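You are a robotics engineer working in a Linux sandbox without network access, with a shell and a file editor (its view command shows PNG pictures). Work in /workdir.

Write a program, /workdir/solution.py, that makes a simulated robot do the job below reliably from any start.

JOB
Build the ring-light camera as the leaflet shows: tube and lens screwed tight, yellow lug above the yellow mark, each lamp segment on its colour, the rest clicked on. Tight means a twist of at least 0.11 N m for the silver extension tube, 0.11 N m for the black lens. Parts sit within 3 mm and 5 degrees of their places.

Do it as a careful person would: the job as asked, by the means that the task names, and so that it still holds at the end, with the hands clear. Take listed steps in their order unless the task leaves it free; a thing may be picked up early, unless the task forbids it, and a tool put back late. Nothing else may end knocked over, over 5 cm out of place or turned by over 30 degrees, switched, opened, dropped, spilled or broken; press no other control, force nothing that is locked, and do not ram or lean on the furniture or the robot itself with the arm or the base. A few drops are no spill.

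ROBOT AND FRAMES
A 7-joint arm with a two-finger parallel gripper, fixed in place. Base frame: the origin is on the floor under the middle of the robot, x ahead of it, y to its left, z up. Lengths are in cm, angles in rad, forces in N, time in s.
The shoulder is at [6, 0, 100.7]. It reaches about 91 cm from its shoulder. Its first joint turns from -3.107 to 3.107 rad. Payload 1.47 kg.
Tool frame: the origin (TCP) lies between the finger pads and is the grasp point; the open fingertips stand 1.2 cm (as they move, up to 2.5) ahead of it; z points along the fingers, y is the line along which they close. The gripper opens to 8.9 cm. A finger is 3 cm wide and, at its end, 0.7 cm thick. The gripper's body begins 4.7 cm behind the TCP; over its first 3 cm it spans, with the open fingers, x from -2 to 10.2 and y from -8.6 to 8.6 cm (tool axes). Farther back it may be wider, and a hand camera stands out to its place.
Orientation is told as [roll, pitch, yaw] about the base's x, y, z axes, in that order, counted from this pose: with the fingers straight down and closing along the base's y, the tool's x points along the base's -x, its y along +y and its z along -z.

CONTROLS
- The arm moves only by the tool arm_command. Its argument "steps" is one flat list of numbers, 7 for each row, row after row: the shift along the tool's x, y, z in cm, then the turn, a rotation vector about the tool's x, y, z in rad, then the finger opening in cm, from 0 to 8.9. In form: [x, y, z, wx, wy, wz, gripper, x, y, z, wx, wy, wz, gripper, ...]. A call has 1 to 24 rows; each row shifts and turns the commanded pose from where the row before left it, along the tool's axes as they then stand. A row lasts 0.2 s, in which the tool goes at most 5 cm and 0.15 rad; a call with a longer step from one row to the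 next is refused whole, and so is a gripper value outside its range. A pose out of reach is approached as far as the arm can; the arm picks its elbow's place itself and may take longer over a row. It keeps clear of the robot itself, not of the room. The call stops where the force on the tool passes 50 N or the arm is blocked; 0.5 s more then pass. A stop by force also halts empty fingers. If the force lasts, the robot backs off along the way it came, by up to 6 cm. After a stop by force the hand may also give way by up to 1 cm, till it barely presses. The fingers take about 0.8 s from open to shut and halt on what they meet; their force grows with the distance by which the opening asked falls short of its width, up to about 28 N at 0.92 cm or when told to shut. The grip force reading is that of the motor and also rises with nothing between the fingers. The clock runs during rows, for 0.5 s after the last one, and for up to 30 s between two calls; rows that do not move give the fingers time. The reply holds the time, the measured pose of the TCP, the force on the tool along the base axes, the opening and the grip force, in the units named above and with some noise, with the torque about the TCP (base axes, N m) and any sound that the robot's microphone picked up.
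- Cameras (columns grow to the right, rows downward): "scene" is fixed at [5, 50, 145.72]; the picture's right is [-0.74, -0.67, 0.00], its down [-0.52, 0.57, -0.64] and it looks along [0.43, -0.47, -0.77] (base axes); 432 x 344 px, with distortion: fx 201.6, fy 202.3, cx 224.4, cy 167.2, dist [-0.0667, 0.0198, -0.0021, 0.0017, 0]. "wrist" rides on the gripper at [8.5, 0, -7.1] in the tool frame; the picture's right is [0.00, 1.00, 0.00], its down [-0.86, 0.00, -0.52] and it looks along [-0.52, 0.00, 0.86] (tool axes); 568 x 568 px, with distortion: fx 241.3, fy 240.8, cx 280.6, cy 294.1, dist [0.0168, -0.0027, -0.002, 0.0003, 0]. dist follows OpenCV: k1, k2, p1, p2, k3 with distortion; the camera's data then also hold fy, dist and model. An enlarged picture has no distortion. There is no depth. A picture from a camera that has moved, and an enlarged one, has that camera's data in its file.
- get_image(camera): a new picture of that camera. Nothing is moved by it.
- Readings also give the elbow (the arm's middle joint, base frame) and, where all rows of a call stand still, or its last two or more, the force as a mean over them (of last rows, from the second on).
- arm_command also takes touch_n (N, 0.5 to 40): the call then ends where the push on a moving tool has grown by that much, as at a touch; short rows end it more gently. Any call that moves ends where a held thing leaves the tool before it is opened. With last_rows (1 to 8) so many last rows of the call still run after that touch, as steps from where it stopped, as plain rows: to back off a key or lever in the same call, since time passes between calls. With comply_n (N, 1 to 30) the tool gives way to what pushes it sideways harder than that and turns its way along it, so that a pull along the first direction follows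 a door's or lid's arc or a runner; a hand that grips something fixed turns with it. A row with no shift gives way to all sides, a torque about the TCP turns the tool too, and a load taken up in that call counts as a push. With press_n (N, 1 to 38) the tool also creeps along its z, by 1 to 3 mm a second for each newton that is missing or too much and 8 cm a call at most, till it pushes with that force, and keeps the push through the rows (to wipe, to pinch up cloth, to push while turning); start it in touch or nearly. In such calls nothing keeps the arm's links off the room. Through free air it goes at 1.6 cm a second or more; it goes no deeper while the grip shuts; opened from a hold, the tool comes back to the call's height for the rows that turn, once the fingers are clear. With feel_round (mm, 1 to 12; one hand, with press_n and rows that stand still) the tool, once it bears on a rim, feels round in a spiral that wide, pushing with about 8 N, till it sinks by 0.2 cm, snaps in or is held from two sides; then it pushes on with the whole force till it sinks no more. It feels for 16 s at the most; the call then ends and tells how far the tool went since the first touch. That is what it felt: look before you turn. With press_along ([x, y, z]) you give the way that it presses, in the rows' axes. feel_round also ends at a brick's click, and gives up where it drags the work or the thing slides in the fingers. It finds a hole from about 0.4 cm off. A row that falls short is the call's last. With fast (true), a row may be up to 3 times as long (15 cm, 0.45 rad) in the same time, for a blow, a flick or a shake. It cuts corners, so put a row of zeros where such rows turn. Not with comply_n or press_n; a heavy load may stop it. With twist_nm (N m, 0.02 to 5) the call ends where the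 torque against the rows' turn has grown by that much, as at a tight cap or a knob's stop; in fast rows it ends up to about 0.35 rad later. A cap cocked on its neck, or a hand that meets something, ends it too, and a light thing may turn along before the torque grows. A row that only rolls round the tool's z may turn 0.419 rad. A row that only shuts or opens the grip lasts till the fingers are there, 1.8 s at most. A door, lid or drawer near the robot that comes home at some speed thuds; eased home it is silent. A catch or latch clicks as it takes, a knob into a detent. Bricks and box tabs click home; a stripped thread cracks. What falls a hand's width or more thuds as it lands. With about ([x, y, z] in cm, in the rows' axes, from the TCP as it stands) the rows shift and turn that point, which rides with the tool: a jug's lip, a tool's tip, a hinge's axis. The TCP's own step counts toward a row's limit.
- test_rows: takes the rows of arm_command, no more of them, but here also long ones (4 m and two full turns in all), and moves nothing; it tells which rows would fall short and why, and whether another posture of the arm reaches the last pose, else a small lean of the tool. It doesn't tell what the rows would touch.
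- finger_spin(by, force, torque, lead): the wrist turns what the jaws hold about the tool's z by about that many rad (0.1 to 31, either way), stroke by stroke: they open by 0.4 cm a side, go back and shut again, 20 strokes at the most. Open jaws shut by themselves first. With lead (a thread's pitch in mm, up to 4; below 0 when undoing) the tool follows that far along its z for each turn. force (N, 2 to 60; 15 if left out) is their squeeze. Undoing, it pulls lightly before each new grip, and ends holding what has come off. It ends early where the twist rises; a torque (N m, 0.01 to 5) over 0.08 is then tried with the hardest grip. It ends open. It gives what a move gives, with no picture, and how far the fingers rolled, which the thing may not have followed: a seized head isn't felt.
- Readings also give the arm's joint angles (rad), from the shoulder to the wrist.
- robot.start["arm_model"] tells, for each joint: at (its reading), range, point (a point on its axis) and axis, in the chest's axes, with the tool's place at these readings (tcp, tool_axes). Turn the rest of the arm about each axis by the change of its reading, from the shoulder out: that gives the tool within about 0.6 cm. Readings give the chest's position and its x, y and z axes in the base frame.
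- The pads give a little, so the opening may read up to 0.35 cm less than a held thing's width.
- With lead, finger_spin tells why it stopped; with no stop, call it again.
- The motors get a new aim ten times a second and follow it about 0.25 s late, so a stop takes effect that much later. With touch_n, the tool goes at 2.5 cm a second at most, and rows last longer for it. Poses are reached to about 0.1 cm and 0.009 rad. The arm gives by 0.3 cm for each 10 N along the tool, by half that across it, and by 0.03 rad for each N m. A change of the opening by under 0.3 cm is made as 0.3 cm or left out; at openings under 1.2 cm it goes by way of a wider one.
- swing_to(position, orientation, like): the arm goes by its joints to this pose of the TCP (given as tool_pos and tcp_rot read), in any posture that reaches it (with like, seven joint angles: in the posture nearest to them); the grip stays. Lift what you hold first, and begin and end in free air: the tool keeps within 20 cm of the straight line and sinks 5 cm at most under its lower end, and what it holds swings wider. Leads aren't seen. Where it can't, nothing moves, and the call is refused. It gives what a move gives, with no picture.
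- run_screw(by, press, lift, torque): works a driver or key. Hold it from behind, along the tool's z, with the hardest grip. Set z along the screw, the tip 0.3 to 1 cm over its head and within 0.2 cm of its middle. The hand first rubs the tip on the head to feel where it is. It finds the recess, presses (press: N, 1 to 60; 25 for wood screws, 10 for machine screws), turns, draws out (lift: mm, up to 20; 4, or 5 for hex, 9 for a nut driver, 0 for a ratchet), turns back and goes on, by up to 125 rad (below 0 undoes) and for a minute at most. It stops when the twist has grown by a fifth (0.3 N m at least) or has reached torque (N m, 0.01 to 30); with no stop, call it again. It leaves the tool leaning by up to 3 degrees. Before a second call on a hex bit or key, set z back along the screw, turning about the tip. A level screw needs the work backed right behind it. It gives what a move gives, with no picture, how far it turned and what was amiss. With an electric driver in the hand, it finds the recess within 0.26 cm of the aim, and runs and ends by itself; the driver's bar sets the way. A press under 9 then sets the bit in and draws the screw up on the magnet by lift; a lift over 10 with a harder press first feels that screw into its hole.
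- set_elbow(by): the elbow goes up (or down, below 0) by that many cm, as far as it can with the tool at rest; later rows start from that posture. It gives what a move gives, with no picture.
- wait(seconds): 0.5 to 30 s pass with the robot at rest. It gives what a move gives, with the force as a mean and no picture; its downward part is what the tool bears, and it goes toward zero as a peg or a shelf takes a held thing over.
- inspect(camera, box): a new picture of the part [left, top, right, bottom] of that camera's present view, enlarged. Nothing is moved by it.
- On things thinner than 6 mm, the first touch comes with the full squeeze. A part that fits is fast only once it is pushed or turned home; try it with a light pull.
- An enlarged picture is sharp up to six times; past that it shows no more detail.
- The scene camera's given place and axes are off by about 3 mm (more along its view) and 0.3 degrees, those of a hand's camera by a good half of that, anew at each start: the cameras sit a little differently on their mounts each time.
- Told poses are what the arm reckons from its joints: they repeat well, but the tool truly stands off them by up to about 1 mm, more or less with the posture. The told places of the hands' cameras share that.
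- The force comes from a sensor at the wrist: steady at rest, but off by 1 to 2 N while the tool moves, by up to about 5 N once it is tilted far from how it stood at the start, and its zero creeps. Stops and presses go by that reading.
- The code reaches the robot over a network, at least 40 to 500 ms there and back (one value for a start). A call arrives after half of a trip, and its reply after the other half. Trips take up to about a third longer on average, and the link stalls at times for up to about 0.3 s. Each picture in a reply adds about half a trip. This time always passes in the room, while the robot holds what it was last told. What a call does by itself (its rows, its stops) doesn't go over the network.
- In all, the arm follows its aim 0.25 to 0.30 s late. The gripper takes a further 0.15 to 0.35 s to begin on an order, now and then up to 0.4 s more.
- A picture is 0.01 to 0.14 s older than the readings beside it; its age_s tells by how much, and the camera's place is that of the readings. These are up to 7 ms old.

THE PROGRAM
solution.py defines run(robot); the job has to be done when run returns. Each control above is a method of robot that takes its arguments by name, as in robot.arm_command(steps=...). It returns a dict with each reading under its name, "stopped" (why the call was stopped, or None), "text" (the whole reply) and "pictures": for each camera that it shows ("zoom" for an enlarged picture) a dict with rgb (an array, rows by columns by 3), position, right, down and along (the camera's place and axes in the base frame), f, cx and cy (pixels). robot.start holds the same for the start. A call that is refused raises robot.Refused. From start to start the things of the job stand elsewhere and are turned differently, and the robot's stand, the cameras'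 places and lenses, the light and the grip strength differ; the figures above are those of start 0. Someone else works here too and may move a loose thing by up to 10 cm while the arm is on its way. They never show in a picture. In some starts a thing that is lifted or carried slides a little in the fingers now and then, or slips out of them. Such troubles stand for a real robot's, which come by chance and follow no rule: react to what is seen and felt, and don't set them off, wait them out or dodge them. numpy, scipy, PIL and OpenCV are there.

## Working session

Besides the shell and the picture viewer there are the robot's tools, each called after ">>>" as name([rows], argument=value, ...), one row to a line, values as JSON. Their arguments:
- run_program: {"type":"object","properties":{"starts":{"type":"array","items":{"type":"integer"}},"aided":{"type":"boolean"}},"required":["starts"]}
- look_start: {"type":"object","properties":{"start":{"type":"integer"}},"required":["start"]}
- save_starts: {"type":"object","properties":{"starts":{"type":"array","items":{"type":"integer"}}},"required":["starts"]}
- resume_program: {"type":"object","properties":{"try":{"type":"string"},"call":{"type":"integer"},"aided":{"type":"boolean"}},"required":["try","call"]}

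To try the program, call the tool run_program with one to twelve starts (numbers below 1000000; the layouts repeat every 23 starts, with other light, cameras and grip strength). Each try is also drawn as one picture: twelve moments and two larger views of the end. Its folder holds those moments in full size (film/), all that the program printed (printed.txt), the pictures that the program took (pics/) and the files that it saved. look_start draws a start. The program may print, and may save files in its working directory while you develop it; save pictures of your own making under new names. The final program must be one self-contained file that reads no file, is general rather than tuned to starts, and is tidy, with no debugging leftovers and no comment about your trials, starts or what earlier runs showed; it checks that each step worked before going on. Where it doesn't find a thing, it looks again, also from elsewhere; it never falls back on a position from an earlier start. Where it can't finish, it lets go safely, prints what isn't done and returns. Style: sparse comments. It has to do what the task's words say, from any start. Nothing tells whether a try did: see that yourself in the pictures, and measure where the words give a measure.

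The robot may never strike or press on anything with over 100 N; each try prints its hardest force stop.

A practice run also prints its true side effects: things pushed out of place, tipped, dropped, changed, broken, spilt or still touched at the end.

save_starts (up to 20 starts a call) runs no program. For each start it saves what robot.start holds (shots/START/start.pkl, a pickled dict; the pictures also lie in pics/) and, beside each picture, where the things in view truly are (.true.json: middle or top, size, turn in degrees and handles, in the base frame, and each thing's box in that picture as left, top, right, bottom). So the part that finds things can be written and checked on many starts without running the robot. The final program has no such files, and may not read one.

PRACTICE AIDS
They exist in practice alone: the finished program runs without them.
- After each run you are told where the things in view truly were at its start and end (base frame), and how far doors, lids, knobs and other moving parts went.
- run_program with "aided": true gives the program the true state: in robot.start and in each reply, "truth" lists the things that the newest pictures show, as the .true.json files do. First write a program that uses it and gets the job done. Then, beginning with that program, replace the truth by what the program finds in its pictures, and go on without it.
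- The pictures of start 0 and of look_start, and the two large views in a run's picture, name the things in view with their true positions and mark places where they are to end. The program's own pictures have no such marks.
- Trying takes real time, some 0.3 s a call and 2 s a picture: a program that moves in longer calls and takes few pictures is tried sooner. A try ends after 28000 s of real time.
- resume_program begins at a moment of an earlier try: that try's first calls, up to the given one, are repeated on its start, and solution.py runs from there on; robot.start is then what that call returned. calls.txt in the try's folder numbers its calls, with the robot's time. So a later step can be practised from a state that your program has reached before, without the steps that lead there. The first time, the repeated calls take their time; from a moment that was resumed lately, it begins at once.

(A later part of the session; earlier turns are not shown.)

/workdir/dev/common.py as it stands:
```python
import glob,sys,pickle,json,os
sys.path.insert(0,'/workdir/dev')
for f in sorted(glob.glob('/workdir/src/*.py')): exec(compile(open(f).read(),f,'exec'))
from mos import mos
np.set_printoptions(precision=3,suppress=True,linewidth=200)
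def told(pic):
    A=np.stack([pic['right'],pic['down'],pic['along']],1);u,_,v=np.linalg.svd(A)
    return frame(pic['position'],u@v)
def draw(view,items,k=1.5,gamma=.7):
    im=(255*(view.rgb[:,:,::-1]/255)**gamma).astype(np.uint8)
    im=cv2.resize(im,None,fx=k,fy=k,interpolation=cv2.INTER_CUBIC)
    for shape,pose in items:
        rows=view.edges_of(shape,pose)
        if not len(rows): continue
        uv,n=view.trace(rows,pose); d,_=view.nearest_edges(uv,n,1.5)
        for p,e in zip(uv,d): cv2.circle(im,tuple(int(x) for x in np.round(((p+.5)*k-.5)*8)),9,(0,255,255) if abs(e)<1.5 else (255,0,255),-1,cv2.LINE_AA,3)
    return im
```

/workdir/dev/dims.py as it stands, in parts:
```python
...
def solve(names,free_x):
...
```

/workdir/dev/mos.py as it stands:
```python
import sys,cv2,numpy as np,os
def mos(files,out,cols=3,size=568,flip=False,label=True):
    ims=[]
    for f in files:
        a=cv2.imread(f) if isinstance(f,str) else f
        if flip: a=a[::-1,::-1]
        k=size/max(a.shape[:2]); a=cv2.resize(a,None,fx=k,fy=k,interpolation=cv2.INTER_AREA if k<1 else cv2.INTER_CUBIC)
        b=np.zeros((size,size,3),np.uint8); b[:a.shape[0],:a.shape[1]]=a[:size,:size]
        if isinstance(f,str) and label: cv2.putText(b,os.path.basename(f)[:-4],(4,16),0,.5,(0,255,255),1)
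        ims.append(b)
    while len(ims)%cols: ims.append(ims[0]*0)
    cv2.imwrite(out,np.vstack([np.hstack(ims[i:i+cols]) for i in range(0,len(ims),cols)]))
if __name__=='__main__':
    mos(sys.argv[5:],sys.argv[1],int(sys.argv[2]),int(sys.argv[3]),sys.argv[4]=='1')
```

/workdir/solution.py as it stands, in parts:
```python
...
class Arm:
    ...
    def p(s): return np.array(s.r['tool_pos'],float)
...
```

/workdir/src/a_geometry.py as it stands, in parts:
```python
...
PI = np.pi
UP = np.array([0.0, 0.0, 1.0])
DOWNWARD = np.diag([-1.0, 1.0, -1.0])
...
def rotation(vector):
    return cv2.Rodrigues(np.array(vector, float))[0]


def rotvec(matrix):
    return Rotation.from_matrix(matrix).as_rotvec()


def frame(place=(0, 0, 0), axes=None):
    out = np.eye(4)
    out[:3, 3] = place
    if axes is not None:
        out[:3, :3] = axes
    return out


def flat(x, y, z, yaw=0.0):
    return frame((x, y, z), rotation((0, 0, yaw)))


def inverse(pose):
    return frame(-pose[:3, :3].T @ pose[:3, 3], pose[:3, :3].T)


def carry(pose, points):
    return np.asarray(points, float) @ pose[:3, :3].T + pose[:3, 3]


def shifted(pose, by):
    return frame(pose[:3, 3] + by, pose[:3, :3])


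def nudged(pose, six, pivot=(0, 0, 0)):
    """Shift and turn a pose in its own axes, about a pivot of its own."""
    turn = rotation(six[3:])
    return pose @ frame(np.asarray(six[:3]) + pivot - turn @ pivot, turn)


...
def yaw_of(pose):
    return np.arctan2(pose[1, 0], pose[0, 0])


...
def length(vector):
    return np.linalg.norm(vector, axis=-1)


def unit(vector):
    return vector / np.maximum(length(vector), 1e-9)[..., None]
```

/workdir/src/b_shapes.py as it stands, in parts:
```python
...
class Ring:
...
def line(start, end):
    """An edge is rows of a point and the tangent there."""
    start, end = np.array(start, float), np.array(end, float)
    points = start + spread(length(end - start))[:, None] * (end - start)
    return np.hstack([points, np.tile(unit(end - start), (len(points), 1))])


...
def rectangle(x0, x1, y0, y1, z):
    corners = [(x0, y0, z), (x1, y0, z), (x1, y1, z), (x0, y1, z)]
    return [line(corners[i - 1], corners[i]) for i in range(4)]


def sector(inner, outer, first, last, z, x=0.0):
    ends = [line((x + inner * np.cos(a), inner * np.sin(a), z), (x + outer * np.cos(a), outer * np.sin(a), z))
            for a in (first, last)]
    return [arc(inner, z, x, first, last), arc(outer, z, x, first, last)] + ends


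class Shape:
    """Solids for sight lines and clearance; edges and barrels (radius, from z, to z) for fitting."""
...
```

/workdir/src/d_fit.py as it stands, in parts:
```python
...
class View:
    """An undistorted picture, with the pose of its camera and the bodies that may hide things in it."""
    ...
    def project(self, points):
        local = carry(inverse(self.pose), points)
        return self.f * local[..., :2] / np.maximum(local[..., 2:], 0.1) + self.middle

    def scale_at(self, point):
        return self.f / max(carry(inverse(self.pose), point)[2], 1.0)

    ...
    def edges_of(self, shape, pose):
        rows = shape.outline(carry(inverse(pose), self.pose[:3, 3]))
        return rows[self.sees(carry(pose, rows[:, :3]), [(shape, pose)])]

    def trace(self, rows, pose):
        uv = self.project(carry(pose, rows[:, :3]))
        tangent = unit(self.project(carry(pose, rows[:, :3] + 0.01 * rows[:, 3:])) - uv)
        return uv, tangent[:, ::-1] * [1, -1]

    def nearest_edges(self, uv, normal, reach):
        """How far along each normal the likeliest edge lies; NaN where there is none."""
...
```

View /workdir/dev/a.png

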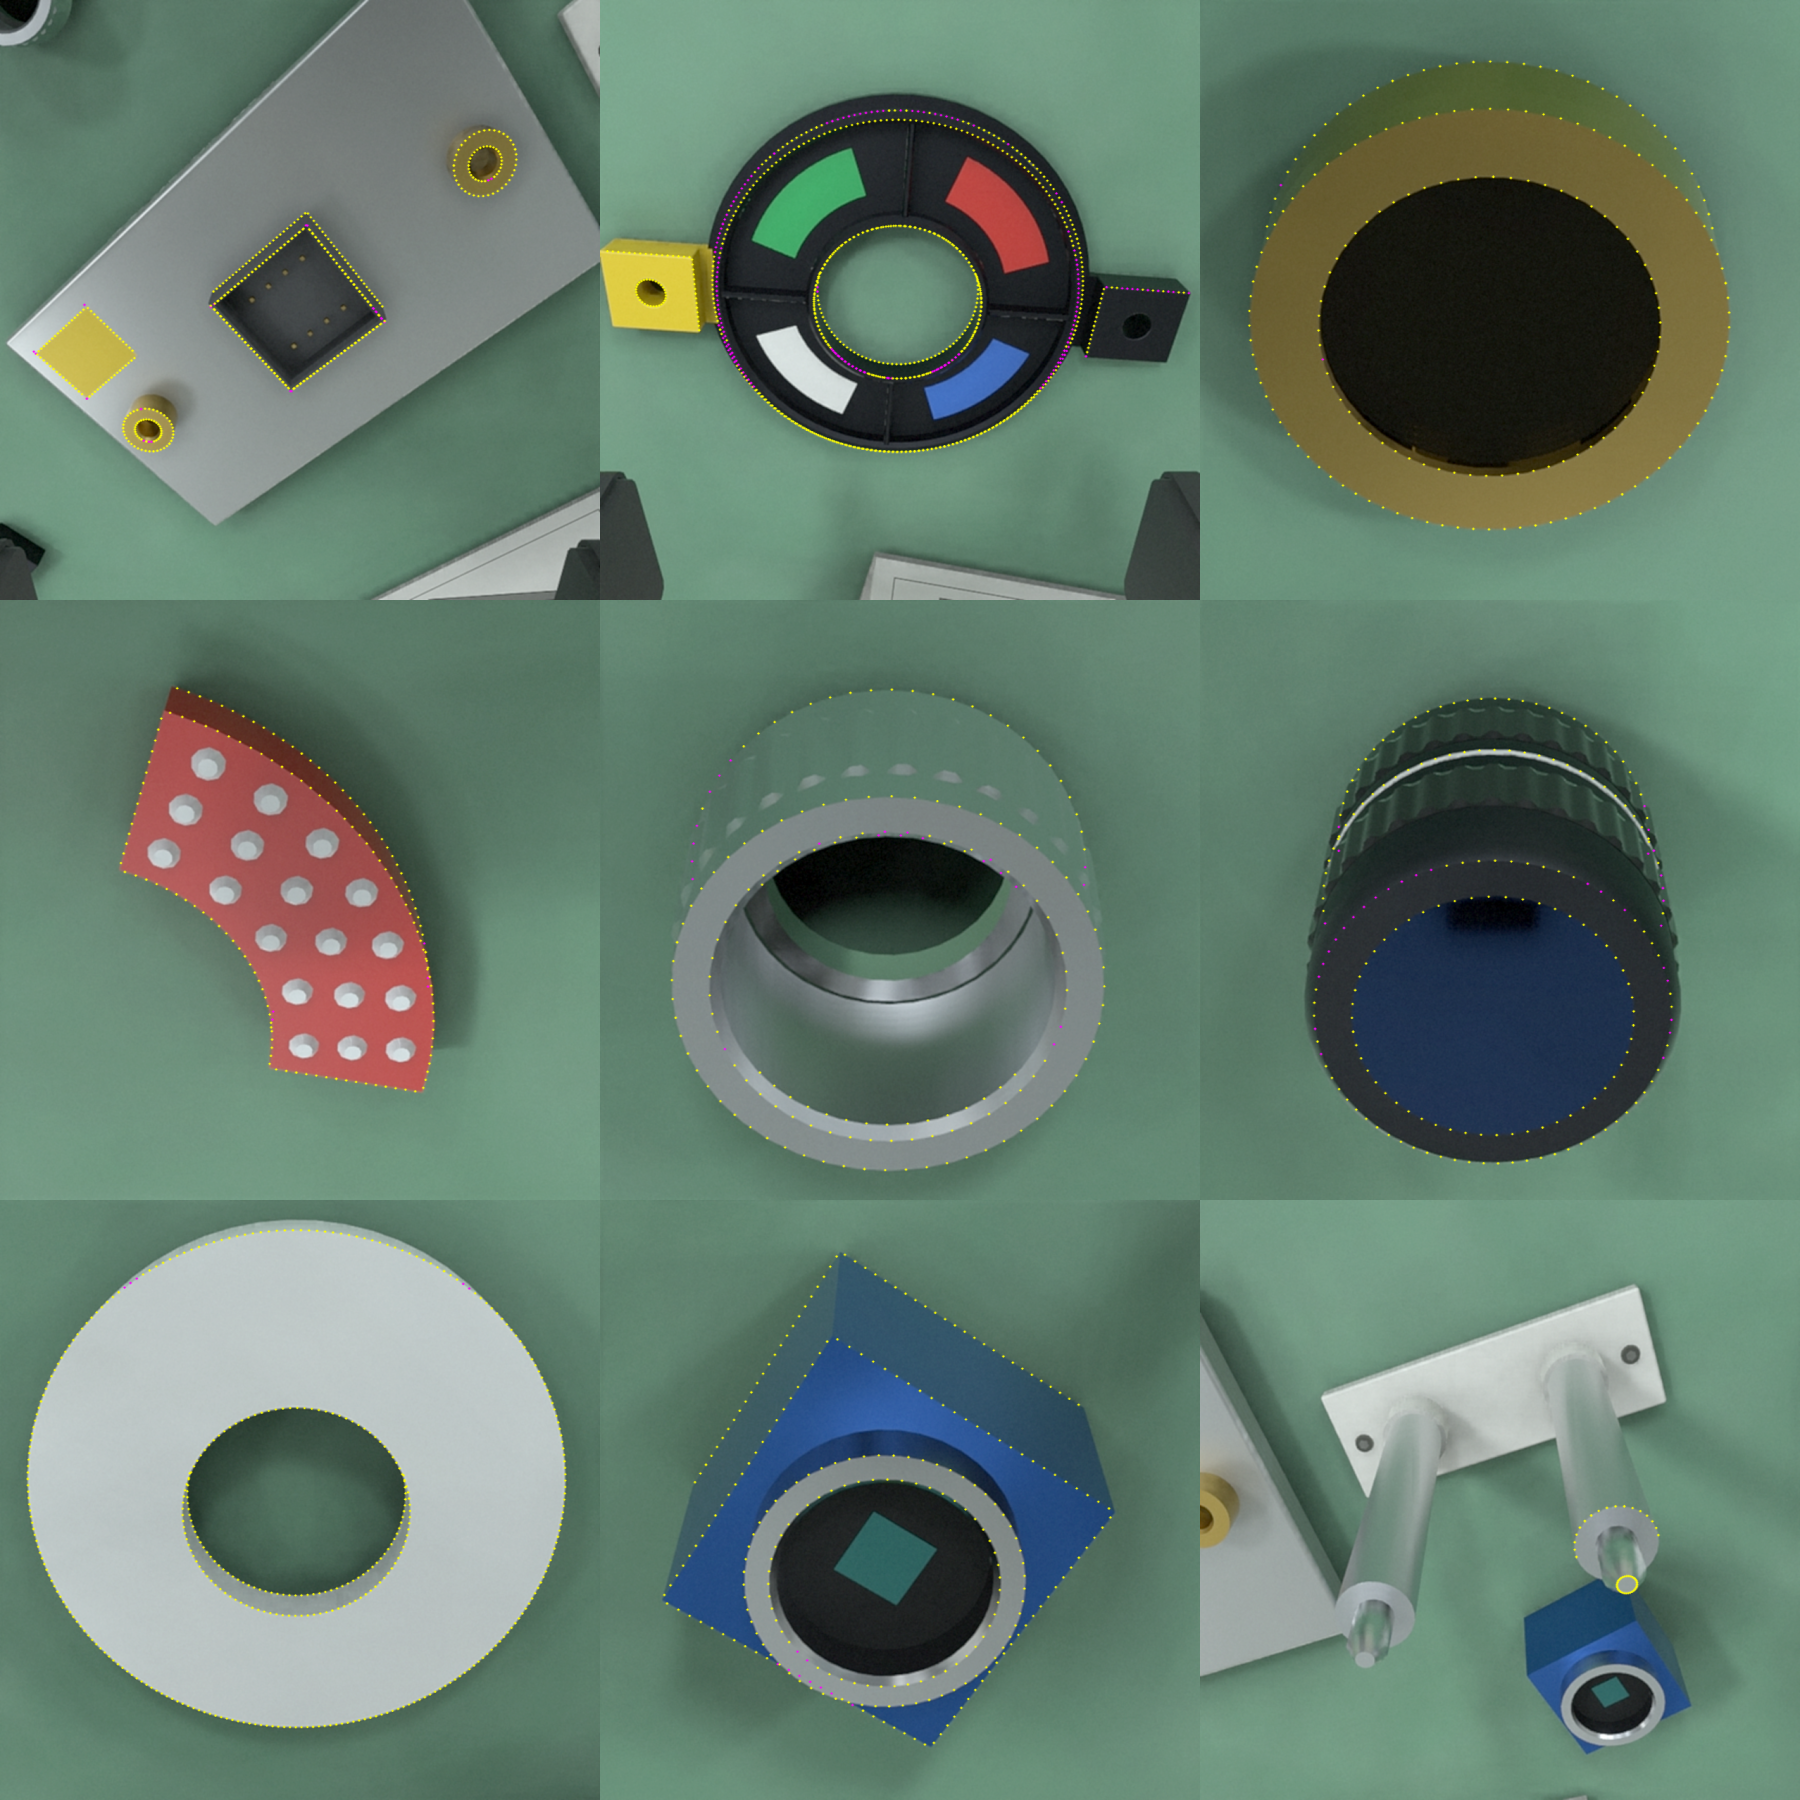

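```bash
cd /workdir; cat > dev/exp_arm.py <<'E'
import pickle
SHOULDER=np.array([6,0,100.7])
UPPER,FORE,UPPER_BEND,FORE_BEND,WRIST_OFFSET,HAND_LENGTH=29.77,35.12,0.1773,0.2225,7.6,24.68
MOUNT=frame((8.5,0,-7.07),np.array([[0,1,0],[-0.856,0,-0.517],[-0.517,0,0.856]]).T)
def posture(tool):
    z=tool[:3,2]; fore=unit((tool[:3,3]-SHOULDER)*[1,1,0])
    for _ in range(5):
        out=unit(fore-(fore@z)*z)
        wrist=tool[:3,3]-HAND_LENGTH*z-WRIST_OFFSET*out-SHOULDER
        d=min(length(wrist),UPPER+FORE-1e-3)
        q1=np.arctan2(wrist[1],wrist[0])
        q2=np.arctan2(np.hypot(*wrist[:2]),wrist[2])-np.arccos((d*d+UPPER**2-FORE**2)/(2*d*UPPER))-UPPER_BEND
        q4=np.arccos((d*d-UPPER**2-FORE**2)/(2*UPPER*FORE))+UPPER_BEND+FORE_BEND
        fore=np.array([np.cos(q1)*np.sin(q2+q4),np.sin(q1)*np.sin(q2+q4),np.cos(q2+q4)])
    a4=np.array([-np.sin(q1),np.cos(q1),0]);a6=unit(np.cross(fore,z))
    q5=np.arctan2(np.cross(a4,a6)@fore,a4@a6)
    q7=np.arctan2(np.cross(out,tool[:3,0])@z,out@tool[:3,0])
    return np.array([q1,q2,0,q4,q5,np.arccos(fore@z),q7]),length(wrist)
def tip(w): return 1.2+np.sqrt(5.5**2-(3.5465-(8.9-w)/2)**2)-4.2039
def tool_at(p,heading,lean=0):
    return frame(p,rotation((0,0,heading+PI))@DOWNWARD@rotation((0,lean,0)))
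class Arm:
    def __init__(s,robot,grip=8.9):
        s.robot=robot;s.grip=grip;s.take(robot.start);s.log=[]
    def take(s,r):
        s.r=r;s.pose=frame(r['tool_pos'],Rotation.from_euler('xyz',r['tcp_rot']).as_matrix()@DOWNWARD);return r
    def say(s,tag,full=False):
        r=s.r
        skip=('t:','tool_pos','tcp_rot','force:','wrist_torque','opening','gripper_force','joint','elbow','chest')
        print(tag,'t',r['t'],r['tool_pos'],r['tcp_rot'],'F',r['force'],'M',r['wrist_torque'],'op',r['opening'],r['gripper_force'],[l for l in r['text'].split('\n') if not l.startswith(skip)])
    def swing(s,T):
        q,d=posture(T)
        s.take(s.robot.swing_to(position=T[:3,3].tolist(),orientation=Rotation.from_matrix(T[:3,:3]@DOWNWARD).as_euler('xyz').tolist(),like=q.tolist()))
        print('  swing err',s.err(T).round(3),'dq',np.abs(q-s.r['joint angles']).max().round(3),'t',s.r['t'],s.r['stopped'])
    def err(s,T):
        D=inverse(s.pose)@T;return np.r_[D[:3,3],rotvec(D[:3,:3])]
    def rows(s,rows,**kw):
        return s.take(s.robot.arm_command(steps=[float(v) for r in rows for v in [*r,s.grip]],**kw))
    def move(s,T,step=2.5,**kw):
        e=s.err(T);n=int(min(24,max(1,np.ceil(length(e[:3])/step),np.ceil(length(e[3:])/.12))))
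        return s.rows([[*(rotation(-e[3:]*i/n)@e[:3]/n),*(e[3:]/n)] for i in range(n)],**kw)
    def trim(s,T):
        Qn=np.array([.1]*3+[.0087]*3)
        for i in range(4):
            e=s.err(T);print('  trim',e.round(3))
            k=np.round(e/Qn)*(abs(e/Qn)>.6)
            if not k.any() or i==3:break
            s.rows([k*Qn,np.zeros(6)])
    def fingers(s,w):
        s.grip=w;return s.rows([np.zeros(6)]*3)
    def up(s,h,**kw): return s.move(shifted(s.pose,h*UP),**kw)
    def zoom(s,P,size,tag=''):
        l=carry(inverse(s.pose@MOUNT),P);u,v=241*l[:2]/l[2]+[280.6,294.1];h=int(np.clip(size*241/l[2],47,283));u=int(np.clip(u,h,568-h));v=int(np.clip(v,h,568-h))
        z=s.robot.inspect(camera='wrist',box=[u-h,v-h,u+h,v+h])['pictures']['zoom']
        s.log.append(dict(tag=tag,pic=z,pose=s.pose,opening=s.r['opening']));pickle.dump(s.log,open('log.pkl','wb'))
    def scene(s,P,size):
        if not hasattr(s,'sc'): s.sc=s.robot.get_image(camera='scene')['pictures']['scene']
        c=s.sc;d=np.array(P)-c['position'];z=d@c['along'];x,y=d@c['right']/z,d@c['down']/z;q=1+c['dist'][0]*(x*x+y*y)
        h=int(np.clip(size*c['f']/z,20,170));u=int(np.clip(c['f']*x*q+c['cx'],h,432-h));v=int(np.clip(c['f']*y*q+c['cy'],h,344-h))
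        s.robot.inspect(camera='scene',box=[u-h,v-h,u+h,v+h])
BASE=flat(52.62,.667,74,np.radians(-89.21))
def pick(a,p,heading,width,depth_z,pre=None,H=97):
    T=tool_at([p[0],p[1],depth_z+tip(width)],heading)
    a.up(H-a.pose[2,3]);a.swing(shifted(T,(H-T[2,3])*UP));a.grip=pre or width+1.6
    a.move(shifted(T,3*UP));a.move(T);a.trim(T);a.say('at')
    a.fingers(0);a.say('shut');a.up(H-a.pose[2,3]);a.say('lifted')
    a.zoom(carry(a.pose,[0,0,2.5]),4.5,'held')
def show(a):
    P=a.pose;a.swing(tool_at([40,20,103],np.arctan2(20,34)))
    T=tool_at([24,47,113],np.radians(120),1.35);a.swing(T);a.scene(carry(T,[0,0,4]),6);a.swing(tool_at([40,20,103],np.arctan2(20,34)))
E
cat > dev/e1.py <<'E'
def run(robot):
    a=Arm(robot);D=np.radians
    a.swing(tool_at([45,-8,95],0));
    for w in(8.9,6,4,2.5,0):
        a.fingers(w);a.move(tool_at([42,-9,74.6+tip(w)],0));a.rows([[0,0,.1,0,0,0]]*12,touch_n=3);a.take(robot.wait(seconds=.5));a.say(f'table {w} tip {a.pose[2,3]-tip(a.r["opening"]):.2f}');a.up(3)
    pick(a,(62.284,18.654),D(-76.51),4,75.6)
    T=tool_at([52.62,.667,77.2+tip(4)],D(-89.21))
    a.swing(shifted(T,15*UP));a.move(shifted(T,1.6*UP));a.trim(shifted(T,1.6*UP));a.zoom(carry(a.pose,[0,0,3]),5,'over')
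    print('seat z',T[2,3])
    a.rows([[0,0,.15,0,0,0]]*14,touch_n=3);a.say('touch')
    for f in(8,16,26):
        a.rows([np.zeros(6)]*6,press_n=f);a.say(f'press {f}')
    a.rows([[0,0,-.1,0,0,0]]*8);a.say('back')
    a.rows([[0,0,-.1,0,0,0]]*2);a.say('back')
    a.fingers(6);a.up(6);a.zoom([52.6,.7,78],5,'camera in')
    pick(a,(39.457,.173),D(-90),3.3,74.9)
    show(a)
    T=tool_at([52.62,.667,80.9+tip(3.3)],D(-89.21))
    a.swing(shifted(T,12*UP));a.move(shifted(T,.6*UP));a.trim(shifted(T,.6*UP));a.zoom(carry(a.pose,[0,0,3]),4,'over')
    print('rim z',T[2,3])
    a.rows([[0,0,.1,0,0,0]]*14,touch_n=3);a.say('touch')
    a.rows([np.zeros(6)]*4,press_n=5);a.say('press')
    for i in range(3):
        a.rows([[0,0,0,0,0,.2]]*5,press_n=5,twist_nm=.2);a.say('turn')
    a.zoom(carry(a.pose,[0,0,3]),4,'turned')
E
cat src/a_geometry.py dev/exp_arm.py dev/e1.py > solution.py
```

```text
(no output)
```

>>> run_program(starts=[21], aided=true)

```text
start 21: the program ran to its end; ended at 104 s after 69 calls; force stops 0; side effects: rc tube is still touched; picture: runs/007_start21/film.png
truly, at the start (base frame, cm): camera base middle [52.6, 0.7, 75.4], turned -89.0 degrees; ring housing middle [54.8, -27.1, 74.6], turned -84.0 degrees; white lamp segment middle [30.9, -1.8, 74.5], turned 97.0 degrees; blue lamp segment middle [49.4, -43.3, 74.5], turned -5.0 degrees; red lamp segment middle [37.5, -16.2, 74.5], turned 53.0 degrees; green lamp segment middle [41.4, -34.2, 74.5], turned -145.0 degrees; blue camera middle [62.2, 18.7, 76.2], turned -77.0 degrees; silver extension tube middle [39.4, 0.2, 75.2], turned 121.0 degrees; black lens middle [35.9, 13.2, 76.3], turned 105.0 degrees; brass-rimmed filter middle [35.1, 44.4, 74.6], turned 172.0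 degrees; pillar middle [52.6, 20.5, 80.9], turned -90.0 degrees; pillar middle [52.6, 15.5, 80.9], turned -90.0 degrees; white diffuser ring middle [56.7, 35.1, 74.8], turned -128.0 degrees; leaflet middle [77.9, -5.6, 87.3], turned -94.0 degrees
truly, at the end (base frame, cm): camera base middle [52.6, 0.7, 75.4], turned -89.0 degrees; ring housing middle [54.8, -27.1, 74.6], turned -84.0 degrees; white lamp segment middle [30.9, -1.8, 74.5], turned 97.0 degrees; blue lamp segment middle [49.4, -43.3, 74.5], turned -5.0 degrees; red lamp segment middle [37.5, -16.2, 74.5], turned 53.0 degrees; green lamp segment middle [41.4, -34.2, 74.5], turned -145.0 degrees; blue camera middle [52.6, 0.7, 78.2], turned -89.0 degrees; silver extension tube middle [52.7, 0.6, 81.4], turned -12.0 degrees; black lens middle [35.9, 13.2, 76.3], turned 105.0 degrees; brass-rimmed filter middle [35.1, 44.4, 74.6], turned 172.0 degrees; pillar middle [52.6, 20.5, 80.9], turned -90.0 degrees; pillar middle [52.6, 15.5, 80.9], turned -90.0 degrees; white diffuser ring middle [56.7, 35.1, 74.8], turned -128.0 degrees; leaflet middle [77.9, -5.6, 87.3], turned -94.0 degrees
] F [-3.5, 0.2, 6.2] M [-0.02, 0.08, -0.02] op 4.0 27.3 ['mean force: [-3.48, 0.26, 6.34]']
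press 16 t 60.7 [52.64, 0.65, 80.53] [0.0, 0.003, 1.583] F [-7.8, 0.2, 14.7] M [-0.01, 0.15, -0.07] op 4.0 27.5 ['mean force: [-7.49, 0.18, 14.14]']
press 26 t 62.5 [52.63, 0.66, 80.51] [0.002, 0.003, 1.581] F [-12.6, 0.2, 24.8] M [-0.09, 0.37, -0.07] op 4.0 27.4 ['mean force: [-12.34, 0.14, 23.84]']
back t 64.8 [52.59, 0.68, 79.79] [0.004, 0.003, 1.583] F [-1.9, 1.6, -6.2] M [0.02, 0.01, -0.01] op 4.0 27.2 ['heard: snap']
back t 65.8 [52.59, 0.68, 79.79] [0.004, 0.003, 1.583] F [-1.5, 1.9, -12.6] M [0.07, -0.02, -0.02] op 4.0 28.1 []
  swing err [ 0.027 -0.037 -0.     0.     0.002  0.005] dq 0.017 t 72.7 None
  trim [-0.063  0.043  0.054 -0.001 -0.005 -0.004]
  trim [ 0.047  0.003  0.065 -0.003 -0.005 -0.004]
  trim [ 0.037  0.013 -0.035 -0.001 -0.005 -0.004]
at t 77.8 [39.47, 0.21, 77.31] [-0.001, 0.005, 1.567] F [0.0, 0.3, -0.1] M [-0.03, 0.01, -0.01] op 4.93 0.1 []
shut t 79.6 [39.56, 0.24, 77.31] [-0.003, 0.005, 1.567] F [0.1, 0.3, 0.1] M [-0.07, 0.0, -0.01] op 3.28 27.7 ['mean force: [0.13, 0.12, 0.19]']
lifted t 81.8 [39.5, 0.28, 97.0] [-0.001, 0.005, 1.567] F [0.3, 0.2, -0.4] M [-0.03, 0.05, 0.0] op 3.28 27.4 []
  swing err [-0.056  0.037  0.04  -0.002 -0.    -0.   ] dq 0.026 t 84.5 None
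  swing err [ 0.011  0.027  0.005  0.002  0.001 -0.   ] dq 0.011 t 87.7 None
  swing err [ 0.025 -0.043 -0.02  -0.001 -0.002 -0.001] dq 0.017 t 91.2 None
  swing err [ 0.012  0.04  -0.005  0.     0.002  0.   ] dq 0.157 t 93.8 None
  trim [-0.027 -0.01  -0.025  0.     0.002  0.002]
rim z 83.3452043071316
touch t 97.6 [52.58, 0.7, 83.35] [0.0, -0.002, 1.587] F [0.0, 0.4, 0.3] M [-0.02, 0.0, 0.0] op 3.28 28.2 ["stopped in row 7: the force on the tool changed by as much as was asked; the commanded pose now lies on the row's line, as far along as the tool got"]
press t 99.0 [52.58, 0.7, 83.35] [0.0, -0.002, 1.588] F [-2.7, 0.3, 6.1] M [-0.05, 0.13, 0.0] op 3.28 27.8 ['mean force: [-2.21, 0.24, 5.0]']
turn t 100.7 [52.54, 0.73, 83.34] [-0.002, 0.0, 0.586] F [-2.7, 0.9, 4.8] M [0.18, 0.19, 0.01] op 3.28 27.7 []
turn t 102.4 [52.51, 0.75, 83.33] [0.002, 0.002, -0.412] F [0.7, 1.7, -0.1] M [0.08, 0.0, 0.02] op 3.28 28.3 ['heard: pop']
turn t 103.4 [52.65, 0.63, 83.43] [0.002, -0.004, -0.757] F [-1.0, 0.9, 6.1] M [-0.03, 0.09, -0.01] op 3.28 27.6 ['out of reach, approached as far as the arm can: row 2 (row 2: joint 7 at its end (1 is at the shoulder); short by 0.0 cm and 0.052 rad)']
```

```bash
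cd /workdir; D=$(ls -d runs/* | tail -1); head -c 5500 $D/printed.txt; python3 dev/mos.py dev/a.png 4 450 0 $(ls $D/pics/*zoom.png)
```

```text
  swing err [-0.03  -0.05  -0.05   0.004  0.    -0.002] dq 0.019 t 3.4 None
table 8.9 tip 74.02 t 9.9 [42.0, -8.95, 75.23] [0.0, 0.002, -3.14] F [0.5, 0.3, 1.3] M [-0.03, -0.04, 0.01] op 8.88 0.6 ['mean force: [0.54, 0.34, 1.17]']
table 6 tip 74.07 t 16.7 [42.0, -8.97, 76.15] [0.002, -0.005, -3.142] F [-0.1, 0.3, 0.5] M [-0.03, 0.01, 0.01] op 5.99 0.3 ['mean force: [0.06, -0.04, 0.44]']
table 4 tip 74.04 t 23.4 [42.04, -9.01, 76.43] [-0.002, 0.002, -3.142] F [0.5, 0.2, 0.9] M [-0.04, -0.02, 0.01] op 4.0 0.1 ['mean force: [0.35, 0.26, 0.64]']
table 2.5 tip 74.07 t 30.2 [42.06, -9.02, 76.56] [-0.002, 0.002, 3.142] F [0.0, -0.1, 0.0] M [0.0, -0.01, 0.0] op 2.49 0.0 ['mean force: [-0.08, 0.02, 0.11]']
table 0 tip 74.03 t 37.3 [42.06, -8.96, 76.45] [0.0, -0.002, 3.14] F [0.1, 0.0, 0.1] M [0.0, 0.02, 0.0] op 0.0 22.3 ['mean force: [0.04, 0.18, 0.29]']
  swing err [ 0.06   0.031 -0.04  -0.002 -0.002  0.004] dq 0.007 t 43.5 None
  trim [ 0.     0.027  0.044  0.002  0.007 -0.001]
  trim [ 0.007 -0.002  0.014  0.    -0.002 -0.001]
at t 47.5 [62.28, 18.66, 78.0] [0.0, 0.002, 1.805] F [0.3, 0.0, 0.1] M [-0.01, 0.04, -0.02] op 5.57 0.1 []
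shut t 49.3 [62.29, 18.67, 78.01] [0.002, 0.002, 1.805] F [0.2, 0.2, 0.0] M [-0.01, -0.01, -0.01] op 4.0 27.6 ['mean force: [0.12, 0.09, 0.24]']
lifted t 51.5 [62.29, 18.7, 96.87] [0.004, 0.002, 1.805] F [0.0, -0.1, -1.1] M [0.02, -0.01, -0.01] op 4.0 27.7 []
  swing err [-0.006 -0.03   0.034 -0.     0.004 -0.002] dq 0.056 t 53.3 None
  trim [-0.037  0.03  -0.056  0.002 -0.005 -0.002]
seat z 79.58569068482942
touch t 57.1 [52.65, 0.64, 80.55] [0.002, 0.005, 1.583] F [-0.2, 0.4, -0.3] M [-0.04, 0.02, -0.01] op 4.0 27.9 ["stopped in row 6: the force on the tool changed by as much as was asked; the commanded pose now lies on the row's line, as far along as the tool got"]
press 8 t 58.9 [52.64, 0.64, 80.54] [0.002, 0.005, 1.583] F [-3.5, 0.2, 6.2] M [-0.02, 0.08, -0.02] op 4.0 27.3 ['mean force: [-3.48, 0.26, 6.34]']
press 16 t 60.7 [52.64, 0.65, 80.53] [0.0, 0.003, 1.583] F [-7.8, 0.2, 14.7] M [-0.01, 0.15, -0.07] op 4.0 27.5 ['mean force: [-7.49, 0.18, 14.14]']
press 26 t 62.5 [52.63, 0.66, 80.51] [0.002, 0.003, 1.581] F [-12.6, 0.2, 24.8] M [-0.09, 0.37, -0.07] op 4.0 27.4 ['mean force: [-12.34, 0.14, 23.84]']
back t 64.8 [52.59, 0.68, 79.79] [0.004, 0.003, 1.583] F [-1.9, 1.6, -6.2] M [0.02, 0.01, -0.01] op 4.0 27.2 ['heard: snap']
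back t 65.8 [52.59, 0.68, 79.79] [0.004, 0.003, 1.583] F [-1.5, 1.9, -12.6] M [0.07, -0.02, -0.02] op 4.0 28.1 []
  swing err [ 0.027 -0.037 -0.     0.     0.002  0.005] dq 0.017 t 72.7 None
  trim [-0.063  0.043  0.054 -0.001 -0.005 -0.004]
  trim [ 0.047  0.003  0.065 -0.003 -0.005 -0.004]
  trim [ 0.037  0.013 -0.035 -0.001 -0.005 -0.004]
at t 77.8 [39.47, 0.21, 77.31] [-0.001, 0.005, 1.567] F [0.0, 0.3, -0.1] M [-0.03, 0.01, -0.01] op 4.93 0.1 []
shut t 79.6 [39.56, 0.24, 77.31] [-0.003, 0.005, 1.567] F [0.1, 0.3, 0.1] M [-0.07, 0.0, -0.01] op 3.28 27.7 ['mean force: [0.13, 0.12, 0.19]']
lifted t 81.8 [39.5, 0.28, 97.0] [-0.001, 0.005, 1.567] F [0.3, 0.2, -0.4] M [-0.03, 0.05, 0.0] op 3.28 27.4 []
  swing err [-0.056  0.037  0.04  -0.002 -0.    -0.   ] dq 0.026 t 84.5 None
  swing err [ 0.011  0.027  0.005  0.002  0.001 -0.   ] dq 0.011 t 87.7 None
  swing err [ 0.025 -0.043 -0.02  -0.001 -0.002 -0.001] dq 0.017 t 91.2 None
  swing err [ 0.012  0.04  -0.005  0.     0.002  0.   ] dq 0.157 t 93.8 None
  trim [-0.027 -0.01  -0.025  0.     0.002  0.002]
rim z 83.3452043071316
touch t 97.6 [52.58, 0.7, 83.35] [0.0, -0.002, 1.587] F [0.0, 0.4, 0.3] M [-0.02, 0.0, 0.0] op 3.28 28.2 ["stopped in row 7: the force on the tool changed by as much as was asked; the commanded pose now lies on the row's line, as far along as the tool got"]
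press t 99.0 [52.58, 0.7, 83.35] [0.0, -0.002, 1.588] F [-2.7, 0.3, 6.1] M [-0.05, 0.13, 0.0] op 3.28 27.8 ['mean force: [-2.21, 0.24, 5.0]']
turn t 100.7 [52.54, 0.73, 83.34] [-0.002, 0.0, 0.586] F [-2.7, 0.9, 4.8] M [0.18, 0.19, 0.01] op 3.28 27.7 []
turn t 102.4 [52.51, 0.75, 83.33] [0.002, 0.002, -0.412] F [0.7, 1.7, -0.1] M [0.08, 0.0, 0.02] op 3.28 28.3 ['heard: pop']
turn t 103.4 [52.65, 0.63, 83.43] [0.002, -0.004, -0.757] F [-1.0, 0.9, 6.1] M [-0.03, 0.09, -0.01] op 3.28 27.6 ['out of reach, approached as far as the arm can: row 2 (row 2: joint 7 at its end (1 is at the shoulder); short by 0.0 cm and 0.052 rad)']
```

View /workdir/dev/a.png

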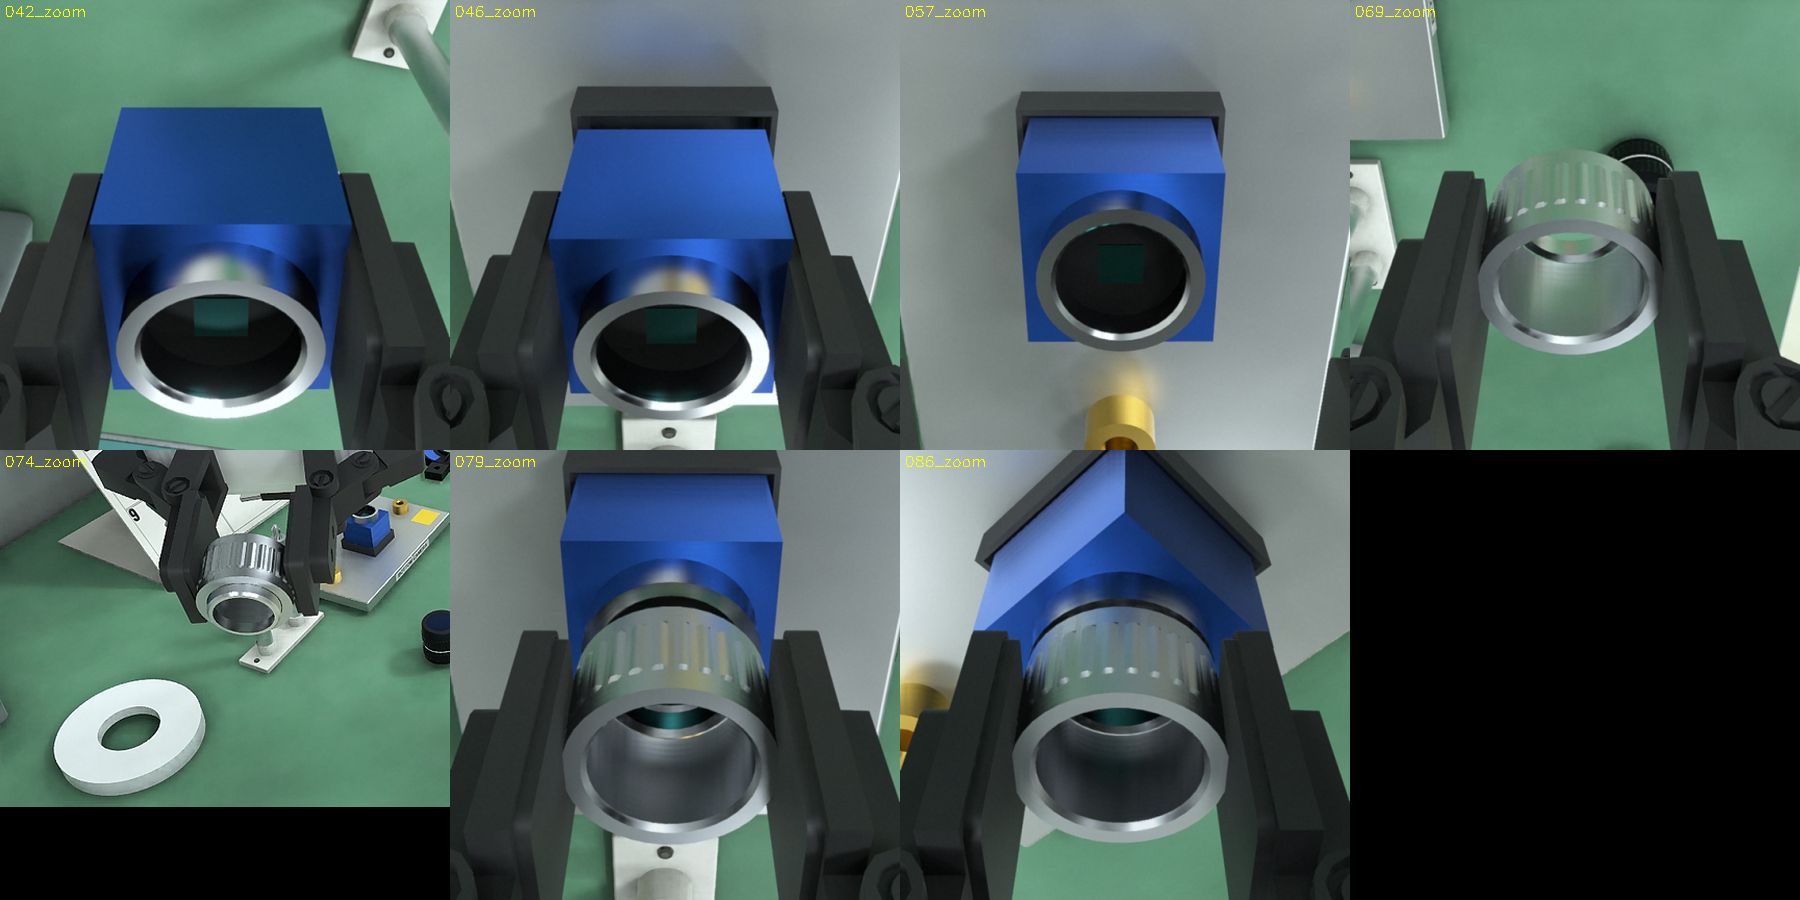

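```bash
cd /workdir; cat > src/c_parts.py <<'E'
# ---------------------------------------------------------------- the kit; each part's origin is the middle of its foot

POST_X = 7.8
ARC_X, ARC_HALF = -3.93, np.radians(41.6)
POCKETS = np.radians([45, 135, 225, 315])
PATCH_HALF = np.radians(25.2)

BASE = Shape(
    [Box(-10, 10, -6, 6, 0, 1.5), Box(-9.9, 9.9, -5.9, 5.9, 0, 1.6), Box(-2.3, 2.3, -2.3, 2.3, 1.5, 2.6),
     Ring(0.42, 1, 1.5, 2.8, POST_X), Ring(0.42, 1, 1.5, 2.8, -POST_X)],
    rectangle(-9.97, 9.97, -5.97, 5.97, 1.54) + rectangle(6.3, 9.3, -4.9, -2.3, 1.61)
    + rectangle(-2.3, 2.3, -2.3, 2.3, 1.6) + rectangle(-2.3, 2.3, -2.3, 2.3, 2.6)
    + [arc(r, 2.8, x) for r in (0.525, 1.0) for x in (POST_X, -POST_X)],
    radius=11.7, height=2.8, period=2 * PI)
CAMERA = Shape(
    [Box(-2, 2, -2, 2, 0, 3.6), Ring(0, 1.65, 3.5, 4.4)],
    rectangle(-2, 2, -2, 2, 3.6) + rectangle(-2, 2, -2, 2, 0.08) + [arc(1.65, 4.4), arc(1.365, 4.4)]
    + [line((x, y, 0.2), (x, y, 3.5)) for x in (-2, 2) for y in (-2, 2)],
    radius=2.85, height=4.4, period=PI / 2)
TUBE = Shape(
    [Ring(1.285, 1.65, 0.4, 2.4), Ring(1.05, 1.25, 0, 0.5)],
    [arc(1.65, 2.4), arc(1.365, 2.4), arc(1.65, 0.42)],
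    radius=1.7, height=2.4)
LENS = Shape(
    [Ring(0, 1.93, 0.45, 4.4), Ring(0, 1.8, 4.3, 4.6), Ring(0, 1.25, 0, 0.5)],
    [arc(1.45, 4.61), arc(1.95, 0.48), arc(1.88, 4.56), arc(1.975, 2.15)], [(1.95, 3.7, 4.3)],
    radius=2.0, height=4.6)
FILTER = Shape(
    [Ring(0, 2.3, 0, 1.2)], [arc(2.3, 1.2), arc(1.645, 1.2), arc(2.3, 0.0)], [(2.3, 0.1, 1.1)],
    radius=2.3, height=1.2)
PILLAR = Shape(
    [Ring(0, 0.8, 1.0, 10.9), Ring(0, 0.4, 0, 12.1), Ring(0, 0.18, 12, 12.4)],
    [arc(0.8, 10.9), arc(0.18, 12.4), arc(0.8, 1.0)], [(0.8, 1.2, 10.7)],
    radius=0.8, height=12.4)
HOUSING = Shape(
    [Ring(2.7, 6.28, 0, 0.4), Ring(5.7, 5.95, 0.3, 0.9), Ring(2.7, 2.92, 0.3, 0.9),
     Box(6.4, 9.2, -1.3, 1.3, 0, 1.2), Box(-9.2, -6.4, -1.3, 1.3, 0, 1.2),
     Box(6, 6.5, -1.3, 1.3, 0, 0.42), Box(-6.5, -6, -1.3, 1.3, 0, 0.42)],
    [edge for a in POCKETS for edge in sector(3.6, 5.0, a - PATCH_HALF, a + PATCH_HALF, 0.41)]
    + [arc(6.285, 0.0), arc(6.285, 0.4), arc(2.695, 0.0), arc(2.695, 0.9), arc(0.465, 1.2, POST_X)]
    + rectangle(6.4, 9.2, -1.3, 1.3, 1.19) + rectangle(-9.2, -6.4, -1.3, 1.3, 1.19),
    radius=9.3, height=1.2, period=2 * PI)
SEGMENT = Shape(
    [Ring(3.07, 5.54, 0, 1.0, ARC_X, ARC_HALF)],
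    sector(3.07, 5.54, -ARC_HALF, ARC_HALF, 1.0, ARC_X) + sector(3.07, 5.54, -ARC_HALF, ARC_HALF, 0.07, ARC_X),
    radius=3.7, height=1.0, period=2 * PI)
DIFFUSER = Shape(
    [Ring(2.69, 6.28, 0.66, 1.7), Ring(6.0, 6.28, 0, 0.7)],
    [arc(6.285, 1.7), arc(2.69, 1.7), arc(6.285, 0.0), arc(2.69, 0.66)],
    radius=6.3, height=1.7)
E
cat >> src/d_fit.py <<'E'


def robust_step(jacobian, offsets, strength, reach, value, slack):
    """One Gauss-Newton step; slack is how far each unknown is expected to lie from zero."""
    found = ~np.isnan(offsets)
    jacobian, offsets, strength = jacobian[found], offsets[found], strength[found]
    weight = strength / (strength + 5) / (1 + (2 * offsets / reach) ** 2) / reach ** 2
    normal = jacobian.T @ (jacobian * weight[:, None]) + np.diag(slack ** -2.0)
    return value + np.linalg.solve(normal, jacobian.T @ (weight * offsets) - value / slack ** 2)


def narrowing(reach):
    return [*np.geomspace(max(reach, 2.5), 1.5, 7), 1.5]


def refine(views, shape, pose, slack, reach=0.15):
    """Fit the pose to the edges in the views. Returns it and the share of the outline that was found."""
    slack = np.maximum(slack, 1e-6)
    pivot = np.array([0, 0, shape.height / 2])
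    six = np.zeros(6)
    for turn, pixels in enumerate(narrowing(reach * views[0].scale_at(carry(pose, pivot)))):
        now = nudged(pose, six, pivot)
        if turn % 4 == 0:
            seen = [view.edges_of(shape, now) for view in views]
            if sum(map(len, seen)) < 12:
                return pose, 0.0
        tried = [nudged(pose, six + step, pivot) for step in 1e-4 * np.eye(6)]
        terms = []
        for view, rows in zip(views, seen):
            uv, normal = view.trace(rows, now)
            slopes = [((view.project(carry(other, rows[:, :3])) - uv) * normal).sum(1) * 1e4 for other in tried]
            terms.append((np.transpose(slopes), *view.nearest_edges(uv, normal, pixels)))
        jacobian, offsets, strength = (np.concatenate(term) for term in zip(*terms))
        six = robust_step(jacobian, offsets, strength, pixels, six, slack)
    return nudged(pose, six, pivot), float(np.mean(np.abs(np.nan_to_num(offsets, nan=9)) < 1.3))
E
cat > dev/t2.py <<'E'
from common import *
X=np.array([0.023,0.024,0.144,.0014,.0058,-.0034])
L=pickle.load(open('runs/007_start21/log.pkl','rb'));D=np.radians
B=flat(52.62,.667,74,D(-89.21));ims=[]
def go(i,shape,guess,blk=(),rel=False):
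    l=L[i];v=View(l['pic'],nudged(told(l['pic']),X),blk)
    p,q=refine([v],shape,guess,np.array([.3,.3,.3,.03,.03,.03]),.25)
    print(i,l['tag'],p[:3,3],p[:3,2],np.degrees(yaw_of(p)).round(2),round(q,2),'tcp',l['pose'][:3,3]);return v,p
v,p=go(0,CAMERA,flat(62.29,18.7,92.87,D(-76.5)));ims.append(draw(v,[(CAMERA,p)]))
v,p=go(1,CAMERA,flat(52.6,.67,77.2,D(-89.2)));v2,b=go(1,BASE,B,[(CAMERA,p)]);ims.append(draw(v2,[(CAMERA,p),(BASE,b)]))
v,p=go(2,CAMERA,flat(52.6,.67,75.9,D(-89.2)),[(BASE,B)]);v2,b=go(2,BASE,B,[(CAMERA,p)]);ims.append(draw(v2,[(CAMERA,p),(BASE,b)]))
v,t=go(3,TUBE,flat(39.5,.25,93.7));ims.append(draw(v,[(TUBE,t)]))
v,t=go(5,TUBE,flat(52.6,.67,80.6));v,p=go(5,CAMERA,p,[(BASE,B),(TUBE,t)]);ims.append(draw(v,[(TUBE,t),(CAMERA,p)]))
v,t=go(6,TUBE,flat(52.6,.67,80.1));v,p=go(6,CAMERA,p,[(BASE,B),(TUBE,t)]);ims.append(draw(v,[(TUBE,t),(CAMERA,p)]))
mos(ims,'dev/a.png',3,600)
E
python3 dev/t2.py
```

```text
0 held [62.341 18.698 92.926] [0.001 0.001 1.   ] -76.42 0.82 tcp [62.29 18.7  96.87]
1 over [52.687  0.625 77.136] [0.002 0.004 1.   ] -89.12 0.8 tcp [52.65  0.63 81.13]
1 over [52.644  0.735 73.931] [-0.003  0.002  1.   ] -89.21 0.38 tcp [52.65  0.63 81.13]
2 camera in [52.62   0.643 75.847] [0.    0.005 1.   ] -89.13 0.98 tcp [52.68  0.64 86.3 ]
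2 camera in [52.635  0.703 73.946] [-0.004  0.007  1.   ] -89.32 0.76 tcp [52.68  0.64 86.3 ]
3 held [39.559  0.205 93.751] [-0.004  0.004  1.   ] 0.0 0.9 tcp [39.5   0.28 97.  ]
5 turned [52.658  0.623 80.206] [ 0.018 -0.026  1.   ] 0.01 0.91 tcp [52.65  0.63 83.43]
5 turned [52.626  0.686 75.969] [ 0.014 -0.021  1.   ] -89.3 0.82 tcp [52.65  0.63 83.43]Traceback (most recent call last):
  File "/workdir/dev/t2.py", line 14, in <module>
    v,t=go(6,TUBE,flat(52.6,.67,80.1));v,p=go(6,CAMERA,p,[(BASE,B),(TUBE,t)]);ims.append(draw(v,[(TUBE,t),(CAMERA,p)]))
        ~~^^^^^^^^^^^^^^^^^^^^^^^^^^^^
  File "/workdir/dev/t2.py", line 6, in go
    l=L[i];v=View(l['pic'],nudged(told(l['pic']),X),blk)
      ~^^^
IndexError: list index out of range
```

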